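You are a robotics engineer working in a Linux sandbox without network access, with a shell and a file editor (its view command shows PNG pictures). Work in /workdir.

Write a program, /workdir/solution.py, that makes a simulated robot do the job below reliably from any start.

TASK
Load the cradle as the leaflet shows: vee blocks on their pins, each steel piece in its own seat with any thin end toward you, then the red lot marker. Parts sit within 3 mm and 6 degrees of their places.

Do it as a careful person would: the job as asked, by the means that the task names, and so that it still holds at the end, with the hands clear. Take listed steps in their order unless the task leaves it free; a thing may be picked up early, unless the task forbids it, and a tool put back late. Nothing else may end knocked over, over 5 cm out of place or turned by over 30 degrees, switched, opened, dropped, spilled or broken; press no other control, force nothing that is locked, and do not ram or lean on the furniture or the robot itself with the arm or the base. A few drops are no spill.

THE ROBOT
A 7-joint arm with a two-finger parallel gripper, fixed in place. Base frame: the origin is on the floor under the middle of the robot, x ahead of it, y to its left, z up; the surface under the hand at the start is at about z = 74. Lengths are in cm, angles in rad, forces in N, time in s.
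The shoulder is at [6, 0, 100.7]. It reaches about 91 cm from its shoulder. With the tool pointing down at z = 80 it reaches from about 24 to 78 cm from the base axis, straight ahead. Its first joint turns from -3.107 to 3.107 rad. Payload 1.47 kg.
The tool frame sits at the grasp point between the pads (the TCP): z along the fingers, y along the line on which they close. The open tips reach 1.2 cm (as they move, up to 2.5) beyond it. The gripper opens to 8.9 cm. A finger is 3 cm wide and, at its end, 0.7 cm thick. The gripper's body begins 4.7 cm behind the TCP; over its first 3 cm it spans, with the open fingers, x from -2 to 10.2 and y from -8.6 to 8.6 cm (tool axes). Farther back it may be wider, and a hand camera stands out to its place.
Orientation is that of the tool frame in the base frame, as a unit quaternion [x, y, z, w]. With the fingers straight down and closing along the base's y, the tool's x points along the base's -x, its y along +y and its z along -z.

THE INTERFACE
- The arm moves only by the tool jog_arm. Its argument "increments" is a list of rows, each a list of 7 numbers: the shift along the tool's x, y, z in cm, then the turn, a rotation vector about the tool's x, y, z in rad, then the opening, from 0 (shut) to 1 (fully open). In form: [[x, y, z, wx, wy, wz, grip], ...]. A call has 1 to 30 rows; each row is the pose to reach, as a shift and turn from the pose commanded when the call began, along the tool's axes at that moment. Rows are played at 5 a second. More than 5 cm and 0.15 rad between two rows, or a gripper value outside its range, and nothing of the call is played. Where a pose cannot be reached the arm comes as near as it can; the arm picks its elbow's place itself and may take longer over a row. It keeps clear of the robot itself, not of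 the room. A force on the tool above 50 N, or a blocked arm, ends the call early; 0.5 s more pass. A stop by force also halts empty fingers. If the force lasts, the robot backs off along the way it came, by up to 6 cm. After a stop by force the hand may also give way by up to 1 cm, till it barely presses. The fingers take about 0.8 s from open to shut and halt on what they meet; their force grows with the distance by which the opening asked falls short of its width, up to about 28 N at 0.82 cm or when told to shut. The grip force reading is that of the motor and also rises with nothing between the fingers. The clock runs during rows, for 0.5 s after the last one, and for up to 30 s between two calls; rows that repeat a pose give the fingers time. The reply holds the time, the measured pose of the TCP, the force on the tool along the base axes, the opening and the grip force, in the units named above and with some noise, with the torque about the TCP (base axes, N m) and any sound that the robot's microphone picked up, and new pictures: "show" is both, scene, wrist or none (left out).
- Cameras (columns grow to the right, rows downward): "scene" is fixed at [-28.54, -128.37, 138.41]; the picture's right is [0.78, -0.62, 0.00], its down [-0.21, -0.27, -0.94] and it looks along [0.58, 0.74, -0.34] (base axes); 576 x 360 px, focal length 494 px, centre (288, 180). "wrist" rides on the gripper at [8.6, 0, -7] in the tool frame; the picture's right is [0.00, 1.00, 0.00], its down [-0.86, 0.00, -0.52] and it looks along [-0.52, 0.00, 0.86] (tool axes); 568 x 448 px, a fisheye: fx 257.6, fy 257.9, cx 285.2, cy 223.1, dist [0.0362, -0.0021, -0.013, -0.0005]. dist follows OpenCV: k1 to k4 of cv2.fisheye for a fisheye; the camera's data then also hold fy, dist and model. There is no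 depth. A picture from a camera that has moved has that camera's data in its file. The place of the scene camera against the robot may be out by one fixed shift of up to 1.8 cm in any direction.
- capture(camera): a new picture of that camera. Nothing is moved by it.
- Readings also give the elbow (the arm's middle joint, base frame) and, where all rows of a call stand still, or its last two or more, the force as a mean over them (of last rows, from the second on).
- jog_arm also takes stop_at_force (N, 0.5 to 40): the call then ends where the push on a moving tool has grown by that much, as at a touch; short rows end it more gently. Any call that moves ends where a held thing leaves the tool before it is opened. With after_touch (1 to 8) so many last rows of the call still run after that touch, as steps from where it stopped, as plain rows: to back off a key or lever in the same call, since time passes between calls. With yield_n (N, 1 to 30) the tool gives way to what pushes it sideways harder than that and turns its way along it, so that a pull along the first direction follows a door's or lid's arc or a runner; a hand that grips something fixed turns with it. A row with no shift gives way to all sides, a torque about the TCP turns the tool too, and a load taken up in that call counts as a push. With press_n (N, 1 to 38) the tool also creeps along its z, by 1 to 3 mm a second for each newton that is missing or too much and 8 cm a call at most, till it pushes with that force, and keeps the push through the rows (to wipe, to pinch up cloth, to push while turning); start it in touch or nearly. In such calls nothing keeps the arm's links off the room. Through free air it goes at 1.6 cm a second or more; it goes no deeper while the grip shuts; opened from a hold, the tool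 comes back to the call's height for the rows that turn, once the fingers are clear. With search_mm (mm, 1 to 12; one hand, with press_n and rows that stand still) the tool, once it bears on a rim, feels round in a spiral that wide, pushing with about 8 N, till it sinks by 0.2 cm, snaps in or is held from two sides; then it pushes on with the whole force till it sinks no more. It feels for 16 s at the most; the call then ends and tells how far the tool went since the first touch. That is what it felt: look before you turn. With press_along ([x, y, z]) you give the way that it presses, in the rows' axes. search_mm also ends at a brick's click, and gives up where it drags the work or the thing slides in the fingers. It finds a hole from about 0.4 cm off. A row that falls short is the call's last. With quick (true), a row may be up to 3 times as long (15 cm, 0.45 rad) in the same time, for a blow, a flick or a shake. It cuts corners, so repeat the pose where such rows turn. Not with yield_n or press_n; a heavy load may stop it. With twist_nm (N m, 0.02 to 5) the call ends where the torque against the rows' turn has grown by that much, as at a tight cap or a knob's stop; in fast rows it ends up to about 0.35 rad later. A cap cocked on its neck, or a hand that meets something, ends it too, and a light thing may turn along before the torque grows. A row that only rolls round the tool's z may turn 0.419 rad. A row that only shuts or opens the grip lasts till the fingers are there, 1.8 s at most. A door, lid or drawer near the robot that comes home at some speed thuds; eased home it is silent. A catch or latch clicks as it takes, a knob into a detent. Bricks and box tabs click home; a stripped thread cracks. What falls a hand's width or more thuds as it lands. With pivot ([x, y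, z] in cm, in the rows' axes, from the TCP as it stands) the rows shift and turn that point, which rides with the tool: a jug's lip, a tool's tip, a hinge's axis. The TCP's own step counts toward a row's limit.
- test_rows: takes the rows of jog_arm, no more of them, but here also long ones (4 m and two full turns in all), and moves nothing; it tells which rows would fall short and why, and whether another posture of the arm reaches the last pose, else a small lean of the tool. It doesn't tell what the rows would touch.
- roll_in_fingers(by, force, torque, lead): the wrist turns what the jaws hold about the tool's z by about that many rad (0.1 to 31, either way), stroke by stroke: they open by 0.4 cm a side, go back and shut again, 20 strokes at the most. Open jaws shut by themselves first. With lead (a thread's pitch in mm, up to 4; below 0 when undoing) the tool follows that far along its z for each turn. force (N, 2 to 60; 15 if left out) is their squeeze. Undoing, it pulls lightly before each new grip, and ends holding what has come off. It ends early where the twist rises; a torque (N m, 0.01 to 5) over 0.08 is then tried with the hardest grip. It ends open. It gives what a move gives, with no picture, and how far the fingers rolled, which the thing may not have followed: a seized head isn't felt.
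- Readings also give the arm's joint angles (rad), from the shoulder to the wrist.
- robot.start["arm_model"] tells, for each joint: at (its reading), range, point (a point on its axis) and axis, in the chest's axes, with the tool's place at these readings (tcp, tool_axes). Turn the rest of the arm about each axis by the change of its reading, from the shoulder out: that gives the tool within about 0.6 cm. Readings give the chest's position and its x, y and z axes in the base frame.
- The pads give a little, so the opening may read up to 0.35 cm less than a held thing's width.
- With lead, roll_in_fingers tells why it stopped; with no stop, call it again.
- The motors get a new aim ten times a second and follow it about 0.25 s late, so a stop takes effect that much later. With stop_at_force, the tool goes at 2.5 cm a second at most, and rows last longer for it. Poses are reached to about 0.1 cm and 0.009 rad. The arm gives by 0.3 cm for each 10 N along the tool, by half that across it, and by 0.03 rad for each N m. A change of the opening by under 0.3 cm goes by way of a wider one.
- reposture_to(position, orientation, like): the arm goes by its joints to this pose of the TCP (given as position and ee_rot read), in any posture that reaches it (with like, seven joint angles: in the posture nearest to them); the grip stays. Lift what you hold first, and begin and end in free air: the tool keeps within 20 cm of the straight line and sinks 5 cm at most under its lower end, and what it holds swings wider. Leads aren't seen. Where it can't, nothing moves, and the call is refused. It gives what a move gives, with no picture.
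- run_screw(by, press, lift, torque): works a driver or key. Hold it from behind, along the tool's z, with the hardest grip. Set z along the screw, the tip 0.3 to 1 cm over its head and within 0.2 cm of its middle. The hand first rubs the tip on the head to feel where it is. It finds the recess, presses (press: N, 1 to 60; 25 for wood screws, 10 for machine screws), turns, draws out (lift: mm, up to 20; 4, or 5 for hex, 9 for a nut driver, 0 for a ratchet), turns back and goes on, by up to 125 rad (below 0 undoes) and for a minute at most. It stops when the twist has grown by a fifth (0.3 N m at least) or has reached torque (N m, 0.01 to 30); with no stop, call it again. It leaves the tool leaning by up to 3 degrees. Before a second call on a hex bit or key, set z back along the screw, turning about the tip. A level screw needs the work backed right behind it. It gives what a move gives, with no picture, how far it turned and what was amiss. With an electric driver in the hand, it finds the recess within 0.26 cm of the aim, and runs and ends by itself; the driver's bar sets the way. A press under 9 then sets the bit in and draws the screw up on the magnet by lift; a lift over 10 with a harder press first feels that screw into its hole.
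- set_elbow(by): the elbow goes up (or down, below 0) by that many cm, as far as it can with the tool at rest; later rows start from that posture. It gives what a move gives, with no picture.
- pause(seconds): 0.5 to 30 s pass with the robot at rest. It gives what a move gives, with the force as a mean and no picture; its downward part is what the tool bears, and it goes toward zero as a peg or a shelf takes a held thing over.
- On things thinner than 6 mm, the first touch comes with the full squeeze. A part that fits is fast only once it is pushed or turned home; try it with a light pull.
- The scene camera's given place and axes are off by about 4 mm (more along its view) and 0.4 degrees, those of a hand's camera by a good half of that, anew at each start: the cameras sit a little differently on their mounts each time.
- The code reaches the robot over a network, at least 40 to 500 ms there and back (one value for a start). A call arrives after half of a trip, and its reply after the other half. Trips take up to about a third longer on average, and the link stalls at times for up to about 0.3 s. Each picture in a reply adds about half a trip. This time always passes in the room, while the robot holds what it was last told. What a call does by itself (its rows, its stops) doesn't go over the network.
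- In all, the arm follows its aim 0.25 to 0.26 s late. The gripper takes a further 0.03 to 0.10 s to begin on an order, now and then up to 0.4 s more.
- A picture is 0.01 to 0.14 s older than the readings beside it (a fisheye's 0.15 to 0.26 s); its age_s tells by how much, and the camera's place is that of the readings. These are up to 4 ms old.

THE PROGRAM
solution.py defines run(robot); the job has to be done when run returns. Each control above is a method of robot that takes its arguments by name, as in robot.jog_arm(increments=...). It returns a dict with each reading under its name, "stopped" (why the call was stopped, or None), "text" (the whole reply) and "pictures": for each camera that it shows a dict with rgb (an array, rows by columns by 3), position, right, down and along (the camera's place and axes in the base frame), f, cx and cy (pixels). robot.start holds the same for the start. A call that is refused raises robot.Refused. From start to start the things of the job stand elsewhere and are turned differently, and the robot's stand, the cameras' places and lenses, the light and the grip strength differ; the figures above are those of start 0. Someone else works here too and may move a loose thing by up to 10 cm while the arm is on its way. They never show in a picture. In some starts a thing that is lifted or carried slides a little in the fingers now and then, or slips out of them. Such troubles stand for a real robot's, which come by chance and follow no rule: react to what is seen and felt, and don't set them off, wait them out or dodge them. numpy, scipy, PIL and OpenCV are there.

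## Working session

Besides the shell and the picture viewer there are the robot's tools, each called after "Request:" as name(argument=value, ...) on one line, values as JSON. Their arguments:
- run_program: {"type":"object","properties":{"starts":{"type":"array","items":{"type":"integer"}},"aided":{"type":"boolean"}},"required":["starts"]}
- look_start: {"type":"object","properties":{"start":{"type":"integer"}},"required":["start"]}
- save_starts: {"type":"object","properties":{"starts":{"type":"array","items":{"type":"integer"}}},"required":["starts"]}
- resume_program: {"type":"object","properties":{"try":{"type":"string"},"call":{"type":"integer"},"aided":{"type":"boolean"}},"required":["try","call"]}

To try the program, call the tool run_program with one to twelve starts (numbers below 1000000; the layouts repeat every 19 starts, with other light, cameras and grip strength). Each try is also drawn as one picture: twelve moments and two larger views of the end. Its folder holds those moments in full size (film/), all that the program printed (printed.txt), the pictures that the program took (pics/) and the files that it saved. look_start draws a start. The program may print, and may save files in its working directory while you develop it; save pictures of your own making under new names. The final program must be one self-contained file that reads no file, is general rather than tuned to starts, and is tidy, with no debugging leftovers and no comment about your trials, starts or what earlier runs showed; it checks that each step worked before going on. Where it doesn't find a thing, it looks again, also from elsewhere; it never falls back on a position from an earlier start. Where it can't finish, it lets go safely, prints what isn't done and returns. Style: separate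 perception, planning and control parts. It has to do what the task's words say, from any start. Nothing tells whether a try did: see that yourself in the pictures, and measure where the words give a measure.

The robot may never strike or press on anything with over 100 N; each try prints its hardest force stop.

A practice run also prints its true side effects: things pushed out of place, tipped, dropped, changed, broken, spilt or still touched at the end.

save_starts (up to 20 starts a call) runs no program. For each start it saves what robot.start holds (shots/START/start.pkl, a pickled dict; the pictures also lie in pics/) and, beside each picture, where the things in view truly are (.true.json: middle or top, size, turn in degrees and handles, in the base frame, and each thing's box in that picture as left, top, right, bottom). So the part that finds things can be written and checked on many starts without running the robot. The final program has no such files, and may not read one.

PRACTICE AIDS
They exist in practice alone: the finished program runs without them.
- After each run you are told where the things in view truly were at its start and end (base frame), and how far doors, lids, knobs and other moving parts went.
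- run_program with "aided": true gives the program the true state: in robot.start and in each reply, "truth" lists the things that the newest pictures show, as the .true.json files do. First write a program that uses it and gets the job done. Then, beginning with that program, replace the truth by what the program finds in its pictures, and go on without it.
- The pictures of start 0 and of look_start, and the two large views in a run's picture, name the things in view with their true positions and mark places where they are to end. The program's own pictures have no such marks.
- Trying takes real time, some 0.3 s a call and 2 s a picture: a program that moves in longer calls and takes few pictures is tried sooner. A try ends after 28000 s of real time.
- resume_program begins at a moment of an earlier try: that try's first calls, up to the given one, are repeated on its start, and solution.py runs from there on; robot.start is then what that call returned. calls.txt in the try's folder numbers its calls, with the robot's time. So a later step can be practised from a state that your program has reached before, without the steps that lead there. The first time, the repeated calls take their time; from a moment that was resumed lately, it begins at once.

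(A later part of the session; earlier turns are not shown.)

```bash
cd /workdir && cat src/4_control.py src/5_job.py dev/debug_tail.py dev/build.sh dev/mis.sh dev/par.sh
```

```text
# =============================================================================
# Control: moving the arm and the fingers
# =============================================================================


class Mishap(Exception):
    """A step did not go as planned."""


class Arm:
    """Plays tool poses on the robot and keeps track of the pose that was last commanded."""

    def __init__(self, robot):
        self.robot, self.camera = robot, Camera()
        self._read(robot.start)
        self.aim, self.grip = self.tool, FULLY_OPEN

    def _read(self, reply):
        self.reply, self.opening, self.joints = reply, reply["opening"], reply["joint angles"]
        self.tool = Pose(reply["position"], Rotation.from_quat(reply["ee_rot"]).as_matrix())

    @property
    def twist(self):
        return -self.joints[6]

    def _play(self, poses, **options):
        """One call of the robot; True if it ran to its end."""
        rows = [np.r_[self.aim.local(pose.p), turn_vector(self.aim.R.T @ pose.R), self.grip / FULLY_OPEN].tolist()
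                for pose in poses]
        self._read(self.robot.jog_arm(increments=rows, **options))
        goal, stopped = poses[-1], bool(self.reply["stopped"])
        off_place = stopped or np.linalg.norm(self.tool.p - goal.p) > 1.0
        off_angle = np.linalg.norm(turn_vector(self.tool.R @ goal.R.T)) > (0.006 if stopped else 0.035)
        if (off_angle or np.linalg.norm(self.tool.p - goal.p) > 0.5) and "as much as" not in str(self.reply["stopped"]) and "left" not in str(self.reply["stopped"]): log("  off", self.tool.p - goal.p, turn_vector(self.tool.R @ goal.R.T), self.opening, (self.reply["stopped"] or str(self.joints))[:70])
        self.aim = Pose(self.tool.p if off_place else goal.p, self.tool.R if off_angle else goal.R)
        return not (off_place or off_angle)

    def follow(self, path, look=False):
        """Move through free air; with look, return the View from the end of the path."""
        path = path + path[-1:] * look
        while path:
            poses, path = path[:24], path[24:]
            if not self._play(poses, **({"show": "wrist"} if look and not path else {})):
                raise Mishap((self.reply["stopped"] or "a move fell short").split(";")[0])
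        return View(self.reply["pictures"]["wrist"], self.camera, self.tool, self.opening) if look else None

    def look(self):
        return self.follow([self.aim], look=True)

    def move(self, goal, look=False):
        return self.follow(straight(self.aim, goal, 2.0) + [goal], look)

    def settle(self, goal, tolerance):
        """Correct the aim till the measured position is over the goal's."""
        for _ in range(4):
            error = goal.p - self.tool.p
            if np.linalg.norm(error[:2]) < tolerance and abs(error[2]) < 0.2:
                break
            self.move(self.aim.shifted(0.8 * error))

    def slide(self, goal, force, step):
        """Move straight to the goal or till something pushes back; True if something did."""
        step = max(step, np.linalg.norm(goal.p - self.aim.p) / 28)
        return not self._play(straight(self.aim, goal, step), stop_at_force=force)

    def probe(self, shift, force, step):
        return self.slide(self.aim.shifted(shift), force, step)

    def feel_for_pins(self):
        """Press down lightly and spiral till the held part sinks; a last touch takes the strain off the arm."""
        if not self._play([self.aim] * 5, press_n=9, search_mm=5, press_along=(-Z @ self.aim.R).tolist()):
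            log("  text", self.reply["text"][-160:].replace("\n", " "))
        if not self.reply["stopped"]:
            self.probe(-0.8 * Z, 2, 0.1)

    def set_fingers(self, opening):
        self.grip = min(opening, FULLY_OPEN)
        return self._play([self.aim] * 3)

    def raise_elbow(self):
        self._read(self.robot.set_elbow(by=20))


# =============================================================================
# The job
# =============================================================================

BENCH_HEIGHT = 74.0
SURVEY = ((-10, -36), (6, -33), (-8, -12), (-8, 8), (6, 30), (-10, 32))  # camera places around the cradle
ATTEMPTS = 10


class Job:
    def __init__(self, robot):
        self.arm, self.scene = Arm(robot), None
        self.load, self.width = None, 0.0  # the held part, in the tool frame, and its width
        self.handled = None  # where a part was last moved to or lost
        self.failed_grasps, self.searches = [], 0

    # --- moving and looking ---

    def go(self, goal, look=False):
        arm = self.arm
        path = plan_path(self.scene, arm.aim, arm.twist, goal, max(arm.grip, arm.opening), self.load)
        if path is None:
            raise Mishap("no clear path")
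        return arm.follow(path, look)

    def look_from(self, eye, twist=0.0):
        self.arm.grip = FULLY_OPEN
        return self.go(viewpoint(self.scene, eye, twist), look=True)

    def look_over_bench(self):
        """Pictures of the whole bench, each time from somewhat other places."""
        shift = 5 * np.sin([2.0 * self.searches, 1.3 * self.searches])
        self.searches += 1
        return [self.look_from(self.scene.cradle.pose.apply([*(place + shift), 30])) for place in SURVEY]

    def look_at_cradle(self):
        places = (((-3, 15, 21), np.pi / 2), ((7, 0, 21), 0), ((-5, 0, 22), 0), ((3, -15, 21), -np.pi / 2))
        return [self.look_from(self.scene.cradle.pose.apply(eye), twist) for eye, twist in places]

    def locate_cradle(self):
        arm = self.arm
        for radius, bearing in product((42, 52), (-0.1, 0.6, -0.7)):
            view = self.go(from_polar(bearing, radius, 100 + radius / 4, 0, -0.45, 0), look=True)
            arm.camera.bench_tint = bench_tint(view, BENCH_HEIGHT)
            cradle = find_cradle([view], BENCH_HEIGHT)
            if cradle:
                self.scene = Scene(cradle)
                self.scene.find_furniture([view])
                arm.raise_elbow()
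                return view
        raise Mishap("the cradle is not in sight")

    def feel_height(self):
        """Correct the cradle's height by a light touch of the shut fingers on its bare end bar."""
        arm, cradle = self.arm, self.scene.cradle
        touch = Pose(cradle.pose.apply([0, -BAR_Y, RAIL_TOP + finger_reach(0)]), cradle.pose.R @ DOWN)
        arm.grip = 0.3
        self.go(touch.shifted(3.5 * Z))
        arm.probe(-2.3 * Z, 4, 0.4)
        if arm.probe(-2.5 * Z, 2.5, 0.1) and abs(arm.tool.p[2] - touch.p[2]) < 1.3:
            cradle.pose = cradle.pose.shifted((arm.tool.p[2] - touch.p[2]) * Z)
            log("touch", arm.tool.p - touch.p)
        arm.move(arm.aim.shifted(3 * Z))

    def survey(self):
        """Find all things, and learn from them how the camera sits on the hand."""
        wide = [self.locate_cradle()] + self.look_over_bench()
        scene, camera = self.scene, self.arm.camera
        scene.find_furniture(wide)
        views = wide + self.look_at_cradle()
        scene.cradle = fit(scene.cradle, views, [], ON_BENCH, COARSE + FINE)
        self.feel_height()
        calibrate(camera, views, [scene.cradle], [], COARSE + FINE)
        scene.find_furniture(wide)
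        scene.find_parts(wide)
        standing = [scene.cradle] + [b for b in scene.loose if b.kind in BLOCKS and b.pose.R[2, 2] > 0.9999]
        calibrate(camera, views, standing, [b for b in scene.screens() if b not in standing], FINE)
        log("survey", scene.cradle.pose.p, camera.error, [k.name for k in scene.missing()])

    def search(self, kind):
        """Look for missing parts: first where one was last handled, then all over the bench."""
        scene, views = self.scene, []
        if self.handled is not None:
            spot = np.r_[self.handled[:2], scene.height + 24]
            views = [self.look_from(spot + offset) for offset in ring(7, 0, 3)]
            scene.refresh(views, spot - 24 * Z)
            scene.find_parts(views, (2.5, 5))
        if kind in scene.missing():
            views += self.look_over_bench()
            scene.find_furniture(views)
            scene.find_parts(views, (0, 2.5, 5))

    # --- picking up ---

    def choose(self, seat):
        """The Grasp to make next for a seat. A part that was dropped or set aside is taken before any other."""
        scene = self.scene
        if seat.kind in scene.missing() and (self.handled is not None or all(b.kind is not seat.kind for b in scene.loose)):
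            self.search(seat.kind)
        near = scene.place(seat).p if self.handled is None else self.handled
        parts = sorted((b for b in scene.loose if b.kind is seat.kind), key=lambda b: np.linalg.norm(b.middle - near))
        if not parts:
            raise Mishap("none is in sight")
        grasp = plan_pick(scene, parts if self.handled is None else parts[:1], seat, self.failed_grasps)
        if grasp is None:
            scene.loose.remove(parts[0])
            self.handled = None
            raise Mishap("it cannot be grasped where it lies")
        return grasp

    def approach(self, grasp):
        """Hover over a part, measure it from close by and return the Grasp planned anew."""
        arm, scene, part = self.arm, self.scene, grasp.part
        self.handled = part.middle
        hover = grasp.tool @ Pose(-STAND_OFF * Z)
        stops = [hover]
        if part.kind in RODS or not lies_flat(part, scene.height):
            sides = (hover.shifted(2 * Z) @ Pose([-2, side, 0]) for side in (-7, 7))
            stops = [tool for tool in sides if is_free(scene, tool, FULLY_OPEN)] + stops
        arm.grip = FULLY_OPEN if is_free(scene, hover, FULLY_OPEN) else grasp.opening
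        views = [self.go(tool, look=True) for tool in stops]
        part = scene.measure(part, views)
        scene.refresh(views[-1:], self.handled, but=part)
        if part is None:
            raise Mishap("it is no longer where it was seen")
        grasp = plan_grasp(scene, part, grasp.seat, self.failed_grasps, keep=grasp.tool)
        if grasp is None:
            raise Mishap("it cannot be grasped where it lies")
        log("grasp", part.kind.name, round(grasp.cost, 1), to_polar(grasp.tool), grasp.opening, round(grasp.width, 2), "at", scene.cradle.pose.local(part.middle).round(1), "up", part.pose.R[2], "in", grasp.load.middle)
        return grasp

    def pick(self, grasp):
        arm, scene = self.arm, self.scene
        self.failed_grasps.append(grasp.tool)
        arm.grip = grasp.opening
        if np.linalg.norm(grasp.tool.R - arm.aim.R) > 0.3:
            self.go(grasp.tool @ Pose(-STAND_OFF * Z))
        above = grasp.tool @ Pose(-4.5 * Z)
        arm.move(above)
        arm.settle(above, 0.1 if grasp.cost > EASY else 0.3)
        arm.probe(grasp.tool.p - arm.tool.p, 6, 0.45)
        if grasp.tool.local(arm.tool.p)[2] < -0.45:
            log("short", grasp.tool.local(arm.tool.p))
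            raise Mishap("the fingers met something on the way down")
        part = scene.measure(grasp.part, [arm.look()])
        if part is None or np.linalg.norm(arm.tool.local(part.middle) - grasp.load.middle) > 1.2:
            raise Mishap("it is not between the fingers")
        arm.set_fingers(0)
        scene.loose.remove(part)
        log("shut", arm.opening, arm.reply["contact_force"], grasp.tool.local(arm.tool.p), arm.joints)
        if not -0.4 < arm.opening - grasp.width < 0.25:
            raise Mishap("the fingers did not shut squarely on it")
        self.load, self.width = squeezed(part, arm.tool, grasp.load), grasp.width

    # --- putting down ---

    def holds(self):
        return self.load is not None and self.arm.opening > self.width - 0.6

    def check_load(self, view, least=0.3):
        """Measure how the held part sits in the fingers now."""
        score, body = measure_held(Body(self.load.kind, view.tool @ self.load.pose), view, self.scene.screens())
        if not self.holds() or score < least:
            raise Mishap("it has slipped in the fingers")
        self.load, self.failed_grasps = in_tool(body, view.tool), []

    def try_lift(self):
        """Lift a rod a little, and put it back if it swings down in the fingers."""
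        arm, before, start = self.arm, self.load, self.arm.aim
        failed = self.failed_grasps
        self.check_load(arm.move(start.shifted(3.5 * Z), look=True), 0.0)
        if misfit(self.load, before.pose)[1] > 0.3:
            arm.probe(-3.5 * Z, 5, 0.3)
            self.leave(Body(before.kind, start @ before.pose), self.width + 1.0)
            self.failed_grasps = failed + failed[-1:]
            raise Mishap("it swings in the fingers")

    def let_go(self, opening):
        """Open the fingers, draw back and return the View from there."""
        self.arm.set_fingers(opening)
        self.load, self.handled = None, self.arm.tool.p
        return self.arm.move(self.arm.aim.shifted(3 * Z) @ Pose(-3 * Z), look=True)

    def leave(self, part, opening):
        """Let go of a part that stays loose, and note where it lies."""
        view = self.let_go(opening)
        self.scene.loose.append(part)
        self.scene.measure(part, [view])

    def drag(self, release):
        self.arm.slide(release.tool.shifted(0.1 * Z), 10, 0.4)
        log("drag", self.arm.tool.p - release.tool.p, self.arm.opening, self.arm.reply["stopped"])
        self.leave(Body(self.load.kind, self.arm.tool @ self.load.pose), release.opening)

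    def park(self):
        """Set the held part down on a free spot, to take it anew."""
        arm, scene = self.arm, self.scene
        for checked in (False, True):
            release = plan_parking(scene, self.load, self.width, parking_spots(scene))
            if release is None:
                raise Mishap("there is no room to set it down")
            view = self.go(release.tool.shifted(3 * Z), look=not checked)
            if view:
                self.check_load(view, 0.0)
        arm.probe(-4.5 * Z, 5, 0.3)
        log("park", round(release.cost, 1), to_polar(release.tool), arm.tool.p - release.tool.p)
        spot = np.r_[arm.tool.apply(self.load.middle)[:2], scene.height]
        self.leave(resting(self.load.kind, release.tool.R @ self.load.pose.R, spot), release.opening)

    def lower_into(self, seat):
        """Bring the held part down in its seat. Returns the Release, or None if it did not go home."""
        arm, scene = self.arm, self.scene
        lift = (max(seat.pin, 0.9) + 0.5) * Z
        for _ in range(4):
            release = plan_seating(scene, self.load, self.width, seat)
            if release is None:
                break
            self.check_load(self.go(release.tool.shifted(lift + 1.3 * Z), look=True))
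            release = plan_seating(scene, self.load, self.width, seat)
            if release is None or np.linalg.norm(release.tool.R - arm.aim.R) > 0.15:
                continue
            arm.move(release.tool.shifted(lift))
            arm.settle(release.tool.shifted(lift), 0.09)
            arm.probe(-lift - 0.8 * Z, 8, 0.2)
            log("down", arm.tool.p - release.tool.p, arm.joints)
            if seat.pin and arm.tool.p[2] - release.tool.p[2] > 0.3 and self.holds():
                arm.feel_for_pins()
                log("felt", arm.tool.p - release.tool.p)
            if not self.holds():
                raise Mishap("it has slipped out of the fingers")
            if arm.tool.p[2] - release.tool.p[2] < (0.45 if seat.pin else 0.8) and self.is_home(seat):
                return release
        return None

    def is_home(self, seat):
        """Look at the held part where it rests; a steel piece is shifted along its vees if need be."""
        arm, place = self.arm, self.scene.place(seat)
        for _ in range(3):
            score, body = measure_seated(seat.kind, place, [arm.look()], self.scene.screens())
            error = place.p - body.pose.p
            log("home", round(score, 2), -error)
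            if seat.pin or score < 0.3 or np.linalg.norm(error) < 0.15:
                break
            over = arm.aim.shifted(0.5 * Z + 0.85 * error)
            arm.follow([arm.aim.shifted(0.5 * Z), over, over])
            arm.settle(over, 0.09)
            arm.probe(-1.1 * Z, 5, 0.2)
        return score > 0.3 and np.linalg.norm(error) < 0.35

    def confirm(self, seat, views):
        """Record what the views show of a seat; True if its part sits well."""
        scene, place = self.scene, self.scene.place(seat)
        scene.seated.pop(seat, None)
        score, body = measure_seated(seat.kind, place, views, scene.screens())
        shift, angle = misfit(body, place)
        log("confirm", seat.name, round(score, 2), body.pose.p - place.p, round(angle, 3), "BAD" * int(score < 0.5 or shift > 0.2 or angle > 0.05))
        if score > 0.4 and shift < (0.28 if seat.pin else 0.22) and angle < 0.09:
            scene.seated[seat] = body
        elif score > LIKELY:
            scene.loose.append(body)
        if seat not in scene.seated:
            self.handled = place.p
        return seat in scene.seated

    def fill(self, seat):
        grasp = self.approach(self.choose(seat))
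        self.pick(grasp)
        if grasp.drag:
            return self.drag(grasp.drag)
        if grasp.part.kind in RODS and grasp.cost > EASY:
            self.try_lift()
        release = grasp.seat and self.lower_into(seat)
        if not release:
            self.park()
        elif self.confirm(seat, [self.let_go(release.opening)]):
            self.handled = None

    def inspect(self):
        """Check all seated parts again from several sides."""
        views = self.look_at_cradle()
        return all([self.confirm(seat, views) for seat in list(self.scene.seated)])

    # --- the whole ---

    def free_hand(self):
        """After a mishap: set down whatever is held and draw the hand back."""
        arm = self.arm
        if self.load and arm.opening > 1.0:
            try:
                return self.park()
            except Mishap:
                if self.load:
                    arm.probe((self.scene.height - arm.tool.p[2]) * Z, 5, 0.4)
        if self.load:
            self.load, self.handled = None, arm.tool.p
        if arm.grip == 0:
            arm.set_fingers(arm.opening + 1.0)
        if self.scene and arm.tool.p[2] < self.scene.height + 11:
            arm.move(arm.aim.shifted(2 * Z) @ Pose(-4 * Z))

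    def undone(self):
        return [seat for seat in SEATS if not self.scene or seat not in self.scene.seated]

    def step(self):
        """Do the next thing that is due; True once all is seen to be in place."""
        if self.scene is None:
            self.survey()
        elif not self.undone():
            return self.inspect()
        elif self.undone()[0].kind is not MARKER or self.inspect():
            self.fill(self.undone()[0])
        return False

    def run(self):
        attempts, troubled = Counter(), False
        while True:
            task = next((f"{seat.kind.name} for {seat.name}" for seat in self.undone()), "final check")
            attempts[task] += 1
            log("==", task, self.arm.reply["time"])
            try:
                if troubled:
                    self.free_hand()
                troubled = False
                if attempts[task] <= ATTEMPTS and self.step():
                    print("The cradle is loaded.")
                    return
            except (Mishap, self.arm.robot.Refused) as mishap:
                print(f"{task}: {mishap}")
                troubled = True
            if attempts[task] > ATTEMPTS:
                break
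        print("Not done:", ", ".join(f"{seat.kind.name} for {seat.name}" for seat in self.undone()) or task)


def run(robot):
    Job(robot).run()


import pickle, time, builtins
np.set_printoptions(suppress=True, precision=2, linewidth=200)
SHOTS, LINES, JOB = [], [], []
def log(*a): LINES.append(f"[{len(SHOTS)}] " + " ".join(map(str, a)))
def print(*a): log("!!", *a)
_init = View.__init__
def _rec(self, picture, camera, tool, opening):
    _init(self, picture, camera, tool, opening)
    sc = JOB[0].scene
    SHOTS.append(({**picture, 'rgb': cv2.imencode('.png', picture['rgb'])[1]}, tool.p, tool.R, opening,
                  sc and ([(b.kind.name, b.pose.p, b.pose.R) for b in sc.loose], [(SEATS.index(s), b.pose.p, b.pose.R) for s, b in sc.seated.items() if s in SEATS]),
                  JOB[0].arm.reply.get("truth"), JOB[0].load and (JOB[0].load.kind.name, JOB[0].load.pose.p, JOB[0].load.pose.R)))
View.__init__ = _rec
_rd = Arm._read
def _read2(self, reply):
    _rd(self, reply)
    if np.linalg.norm(reply["contact_force"]) > 15: log("  FORCE", reply["contact_force"])
    for k in reply:
        if "sound" in k or "heard" in k: log("  SOUND", reply[k])
Arm._read = _read2
def main(job): job.run()
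def run(robot):
    job = Job(robot); JOB.append(job)
    try: main(job)
    finally:
        log('cpu', round(time.process_time()))
        open('log.txt', 'w').write("\n".join(LINES) + "\n")
        sc = job.scene
        pickle.dump((SHOTS, job.arm.camera.error, job.arm.camera.bench_tint, sc and [(b.kind.name, b.pose.p, b.pose.R) for b in sc.bodies()], sc and sc.bench), open('shots.pkl', 'wb'))
        builtins.print(sum("!!" in l for l in LINES) - 1, "mishaps;", [l for l in ["!!"] + LINES if "!!" in l][-1][:70])
#!/bin/bash
cd /workdir; cat src/*.py dev/debug_tail.py > solution.py; python -m py_compile solution.py
#!/bin/bash
# print only the attempts that did not go smoothly
for s in "$@"; do d=$(ls -d /workdir/runs/*_start$s | tail -1); echo "#### $d"; python - $d/log.txt <<'P'
import sys,re
L=open(sys.argv[1]).read().split('\n'); B=[]
for l in L:
    if '] == ' in l: B.append([])
    l=re.sub(r' \[(-?\d+\.\d+, ){6}-?\d+\.\d+\]$','',l) if ' off ' not in l else l
    l=re.sub(r'; the commanded.*|; the comm.*| vee block| round blank| stepped blank|stopped in row ','',l); l=re.sub(r'-?0\. +(?=[ \]\-\d])|-?0\.(?=\])','0 ',l); l=re.sub(' +',' ',l); l=re.sub(r'!! .* for [^:]*: ','!! ',l)
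    B[-1].append(l[:150])
name=lambda b: b[0].split('== ')[1].rsplit(' ',1)[0]
for i,b in enumerate(B):
    if i and (any(('!!' in l and 'is loaded' not in l) or 'FORCE' in l for l in b) or (i+1<len(B) and name(B[i+1])==name(b))):
        b=[l for l in b if not (' confirm ' in l and sum(' confirm ' in m for m in b)>5 and 'BAD' not in l)]
        print('\n'.join(b))
P
done
#!/bin/bash
cd /workdir/dev; export OMP_NUM_THREADS=1 OPENBLAS_NUM_THREADS=1
python $1 $(seq 0 9) > ../tmp/a.txt 2>&1 & python $1 $(seq 10 18) > ../tmp/b.txt 2>&1; wait; cat ../tmp/a.txt ../tmp/b.txt
```

```bash
cd /workdir && cat src/1_percept.py
```

```text
# =============================================================================
# Perception: pictures, colours, and the fitting of models to edges
# =============================================================================


class Camera:
    """What is learnt about the hand camera during a run."""

    def __init__(self):
        self.error = np.zeros(10)  # shift, turn, focal length, centre, edge bias
        self.bench_tint = None


class View:
    """One picture of the hand camera."""

    def __init__(self, picture, camera, tool, opening):
        self.picture, self.camera, self.tool, self.opening = picture, camera, tool, opening
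        self.rgb = cv2.GaussianBlur(picture["rgb"].astype(np.float32), (0, 0), 0.6)
        self.apply_calibration()
        self.usable = self._free_of_hand()
        self._evidence = {}

    def apply_calibration(self):
        picture, error = self.picture, self.camera.error
        U, _, V = np.linalg.svd(np.array([picture["right"], picture["down"], picture["along"]]).T)
        self.pose = Pose(picture["position"], U @ V) @ Pose(error[:3], turn(error[3:6]))
        self.focal = np.array([picture["f"], picture["fy"]]) * (1 + error[6])
        self.centre = np.array([picture["cx"], picture["cy"]]) + error[7:9]

    def _distortion(self, angle):
        return np.polyval([*self.picture["dist"][::-1], 1], np.minimum(angle, 1.3) ** 2)

    def project(self, points):
        q = self.pose.local(points)
        off_axis = np.hypot(q[..., 0], q[..., 1]) + 1e-9
        angle = np.arctan2(off_axis, q[..., 2])
        return q[..., :2] * (angle * self._distortion(angle) / off_axis)[..., None] * self.focal + self.centre

    def mask(self, pieces, grow=0):
        """The pixels that convex pieces cover, widened by some pixels."""
        mask = np.zeros(self.rgb.shape[:2], np.uint8)
        for corners in pieces:
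            sights = unit(corners - self.pose.p)
            axes = turn(swing(Z, sights.mean(0) + 1e-6))
            flat = sights @ axes
            if flat[:, 2].min() < 0.05 or (sights @ self.pose.R[:, 2]).max() < 0.3:
                continue
            rim = corners[cv2.convexHull((flat[:, :2] / flat[:, 2:]).astype(np.float32), returnPoints=False)[:, 0]]
            rim = np.linspace(rim, np.roll(rim, -1, 0), 10, endpoint=False, axis=1).reshape(-1, 3)
            cv2.fillPoly(mask, [np.round(self.project(rim) * 8).astype(np.int32)], 1, shift=3)
        return cv2.dilate(mask, disc(grow)) > 0

    def cover(self, bodies, grow=0):
        return self.mask([b.pose.apply(piece) for b in bodies for piece in b.solid.pieces], grow)

    def _free_of_hand(self):
        rows, columns = np.indices(self.rgb.shape[:2])
        across, down = (columns - self.centre[0]) / self.focal[0], (rows - self.centre[1]) / self.focal[1]
        fingers = self.mask([self.tool.apply(b) for b in finger_boxes(self.opening)], 4)
        linkage = (down > 0.44) & (np.abs(across) > 0.055 * self.opening)
        return (np.hypot(across, down) < 1.08) & (down < 0.63) & ~fingers & ~linkage

    def chroma(self):
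        """Log ratios of red and of blue to green."""
        logs = np.log(self.rgb + 4)
        return logs[..., ::2] - logs[..., 1:2]

    def evidence(self, colour):
        """For each pixel, from 0 to 1: is it of this material?"""
        if colour not in self._evidence:
            red, blue = np.moveaxis(self.chroma() - self.camera.bench_tint, -1, 0)
            value = COLOURS[colour](red, blue).astype(np.float32)
            if colour == "steel":  # wide glare on the bench and the fringes of blue things look like steel
                glare = cv2.morphologyEx(np.uint8(self.rgb.max(-1) > 248), cv2.MORPH_OPEN, disc(8))
                value *= cv2.dilate(glare | np.uint8(blue - red > 0.58), disc(2)) == 0
                value = np.maximum(value, self._dark_amid_wood() * ramp(np.abs(red - blue), 0.22, 0.14)).astype(np.float32)
            self._evidence[colour] = value
        return self._evidence[colour]

    def _dark_amid_wood(self):
        """Dark pixels with wood on both sides; there steel mirrors the wood and loses its bluish tint."""
        wood = cv2.morphologyEx(np.uint8(self.evidence("wood") > 0.6), cv2.MORPH_OPEN, disc(3))
        amid = cv2.morphologyEx(wood, cv2.MORPH_CLOSE, np.ones((71, 71), np.uint8))
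        return amid * ramp(self.rgb[..., 1] / np.percentile(self.rgb[self.usable, 1], 70), 0.65, 0.5)


COLOURS = {
    "blue": lambda r, b: ramp(b - r, 0.36, 0.66) * ramp(-r - 0.45 * b, 0.0, 0.06),
    "yellow": lambda r, b: ramp(-b - 1.5 * r, 0.15, 0.45),
    "red": lambda r, b: ramp(r + b, 0.25, 0.45) * ramp(r, 0.25, 0.45),
    "rust": lambda r, b: ramp(r + 0.6 * b, 0.1, 0.17) * ramp(r, 0.1, 0.2) * ramp(r + b, 0.42, 0.3),
    "wood": lambda r, b: ramp(r - b, 0.1, 0.22) * ramp(r + 0.6 * b, 0.17, 0.1) * ramp(-b - 1.5 * r, 0.4, 0.2),
    "steel": lambda r, b: ramp(b, 0.035, 0.09) * ramp(b - r, 0.6, 0.4) * ramp(r, 0.2, 0.1),
    "paper": lambda r, b: ramp(np.hypot(1.5 * r, b), 0.05, 0.09),
    "bench": lambda r, b: ramp(np.hypot(1.5 * r, b), 0.09, 0.05),
}


def disc(radius):
    return cv2.getStructuringElement(cv2.MORPH_ELLIPSE, (2 * radius + 1,) * 2)


def sample(image, pixels):
    """Bilinear values of an image at an array of pixel positions; 0 outside."""
    pixels = np.asarray(pixels, np.float32)
    if image.dtype == bool:
        return sample(image.view(np.uint8), np.round(pixels)) > 0
    if pixels.size == 0:
        return np.zeros(pixels.shape[:-1] + image.shape[2:], image.dtype)
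    values = cv2.remap(image, pixels.reshape(len(pixels), -1, 2), None, cv2.INTER_LINEAR)
    return values.reshape(pixels.shape[:-1] + image.shape[2:])


def bench_tint(view, height):
    """The commonest light colour within the arm's reach is that of the bench."""
    pixels = view.project(grid(np.arange(25, 90), np.arange(-60, 60), [height]).reshape(-1, 3))
    rgb = sample(view.rgb, pixels)
    light = sample(view.usable, pixels) & (rgb.max(1) < 250) & (rgb[:, 2] < 1.15 * rgb[:, 0]) & (rgb[:, 1] > 50)
    tints = sample(view.chroma(), pixels)[light]
    seeds = tints[::max(1, len(tints) // 200)]
    tint = seeds[(np.linalg.norm(seeds[:, None] - tints, axis=2) < 0.03).sum(1).argmax()]
    for _ in range(5):
        tint = tints[np.linalg.norm(tints - tint, axis=1) < 0.05].mean(0)
    return tint


def hidden(eye, points, bodies, grow=0.15):
    """Which of the points lie behind or in one of the bodies."""
    rays = points - eye
    sights = unit(rays)
    result = np.zeros(len(points), bool)
    for body in bodies:
        near = np.linalg.norm(np.cross(sights, body.middle - eye), axis=1) < body.solid.radius + grow
        if near.any():
            result[near] |= body.first_hit(eye, rays[near], grow) < 1
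    return result


Trace = namedtuple("Trace", "points pixels normals pull outer")


def trace(view, body, others, by_colour):
    """Where a body's visible edges should lie in a picture; by_colour keeps those that bound its colour.

    pull is how many pixels an edge moves outward for each cm of shift in the base frame.
    """
    eye = body.pose.local(view.pose.p)
    if not sample(view.usable, view.project(body.corners)).any() and body.solid.radius < 10:
        return None
    points, across, outer = body.solid.outline(eye)
    coloured = outer
    if body.kind in RODS:  # their end faces are of another colour
        onto_face = across[:, 2] * (eye[2] - points[:, 2])
        across = np.where((~outer & (onto_face < 0))[:, None], -across, across)
        coloured = np.where(outer, onto_face < 0.5, np.abs(points[:, 2]) > 6)
    if by_colour and body.kind in POLISHED:  # the flanks of polished steel mirror the bench
        points = points * [0.82, 0.82, 1] + 0.25 * body.pose.R[2]
    points, across = body.pose.apply(points), across @ body.pose.R.T
    pixels = view.project(points)
    keep = sample(view.usable, pixels) & (coloured | (not by_colour))
    keep[keep] = ~hidden(view.pose.p, points[keep], others)
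    points, across, outer, pixels = points[keep], across[keep], outer[keep], pixels[keep]
    if len(points) < 4:
        return None
    jacobian = np.stack([(view.project(points + 0.01 * axis) - pixels) / 0.01 for axis in (X, Y, Z)], -1)
    normals = unit(np.einsum("nij,nj->ni", jacobian, np.cross(across, points - view.pose.p)))[:, ::-1] * [1, -1]
    normals *= np.sign(np.einsum("ni,nij,nj->n", normals, jacobian, across))[:, None]
    return Trace(points, pixels, normals, np.einsum("ni,nij->nj", normals, jacobian), outer)


def measure_edges(view, edges, reach, colour=None):
    """How many pixels farther out than traced the picture's edges lie, and how sure each is."""
    pixels, normals, along = edges.pixels, edges.normals, edges.normals[:, ::-1] * [1, -1]
    gap = 3 if colour else 1
    steps = np.arange(-2 * reach - gap, 2 * reach + gap + 1) / 2
    lines = pixels[:, None] + steps[:, None] * normals[:, None]
    image = view.evidence(colour) if colour else view.rgb
    profile = sum(sample(image, lines + side * along[:, None]) for side in (-1, 0, 1)) / 3
    drop = profile[:, :-2 * gap] - profile[:, 2 * gap:]
    if colour:
        strength, enough = drop, (0.15, 0.5)
    else:
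        grey = drop.mean(-1, keepdims=True)
        strength, enough = np.linalg.norm(drop - 0.6 * grey, axis=-1), (1.5, 5.0)
    usable = sample(view.usable, lines)
    strength = strength * (usable[:, :-2 * gap] & usable[:, 2 * gap:])
    before, here, after = strength[:, :-2], strength[:, 1:-1], strength[:, 2:]
    steps = steps[gap + 1:-gap - 1]
    merit = here * (here >= before) * (here > after) * np.exp(-0.5 * (steps / (0.8 * reach)) ** 2)
    best = np.arange(len(pixels)), merit.argmax(1)
    bend = np.minimum(before[best] - 2 * here[best] + after[best], -1e-6)
    offset = steps[best[1]] + 0.25 * np.clip((before[best] - after[best]) / bend, -1, 1)
    return offset, ramp(here[best], *enough) * (merit[best] > 0)


def robust_step(jacobian, offset, weight, noise, prior_offset, prior_spread):
    """One step of a least-squares fit that discounts outliers and respects a prior."""
    stiffness = 1 / np.asarray(prior_spread, float) ** 2
    step = np.zeros(jacobian.shape[1])
    for scale in noise * np.array([4, 2, 1, 1, 1]):
        w = weight / (1 + ((offset - jacobian @ step) / scale) ** 2) ** 2 / (3 * noise) ** 2
        step = np.linalg.solve(jacobian.T @ (w[:, None] * jacobian) + np.diag(stiffness),
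                               jacobian.T @ (w * offset) + stiffness * prior_offset)
    return step


# A stage of a fit: how many pixels to search, by colour or by contrast, and the noise to expect.
COARSE = ((14, True, 4.0), (10, True, 3.0), (6, True, 2.0), (4, True, 1.5))
WIDE = ((9, False, 3.0), (6, False, 2.0), (4, False, 1.4))
FINE = ((3, False, 1.0), (2, False, 0.7), (2, False, 0.6))


def fit(body, views, others, spread, stages, axes=np.eye(3)):
    """The body moved onto its edges; spread is its freedom along and about axes."""
    anchor = body
    for reach, by_colour, noise in stages:
        rows = []
        for view in views:
            e = trace(view, body, others, by_colour)
            if e:
                offset, weight = measure_edges(view, e, reach, by_colour and body.kind.colour)
                offset -= e.outer * view.camera.error[9]
                rows.append(np.c_[e.pull @ axes, np.cross(e.points - body.middle, e.pull) @ axes, offset, weight])
        if not rows:
            break
        rows = np.vstack(rows)
        back = np.r_[(anchor.middle - body.middle) @ axes, turn_vector(anchor.pose.R @ body.pose.R.T) @ axes]
        step = robust_step(rows[:, :6], rows[:, 6], rows[:, 7], noise, back, spread)
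        body = Body(body.kind, body.pose.turned(axes @ step[3:], body.middle).shifted(axes @ step[:3]))
    return body


def calibrate(camera, views, bodies, others, stages):
    """Fit the camera's mounting and the places of bodies that stand at a known height together."""
    spread = np.r_[0.3, 0.3, 0.5, [0.006] * 3, 0.005, 1.0, 1.0, 0.3, [1.0, 1.0, 0.2] * len(bodies)]
    for reach, by_colour, noise in stages:
        rows = []
        for view, (index, body) in product(views, enumerate(bodies)):
            e = trace(view, body, [b for b in bodies + others if b is not body], by_colour)
            if not e:
                continue
            row = np.zeros((len(e.points), len(spread) + 2))
            row[:, 0:3] = -e.pull @ view.pose.R
            row[:, 3:6] = -np.cross(e.points - view.pose.p, e.pull) @ view.pose.R
            row[:, 6] = (e.normals * (e.pixels - view.centre)).sum(1)
            row[:, 7:10] = np.c_[e.normals, e.outer]
            row[:, 10 + 3 * index:13 + 3 * index] = np.c_[e.pull[:, :2], np.cross(e.points - body.pose.p, e.pull)[:, 2]]
            row[:, -2:] = np.transpose(measure_edges(view, e, reach, by_colour and body.kind.colour))
            rows.append(row)
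        rows = np.vstack(rows)
        back = np.r_[-camera.error, np.zeros(len(spread) - 10)]
        step = robust_step(rows[:, :-2], rows[:, -2] - rows[:, 9] * camera.error[9], rows[:, -1], noise, back, spread)
        camera.error = camera.error + step[:10]
        for body, (x, y, yaw) in zip(bodies, step[10:].reshape(-1, 3)):
            body.pose = body.pose.turned(yaw * Z).shifted([x, y, 0])
        for view in views:
            view.apply_calibration()
```

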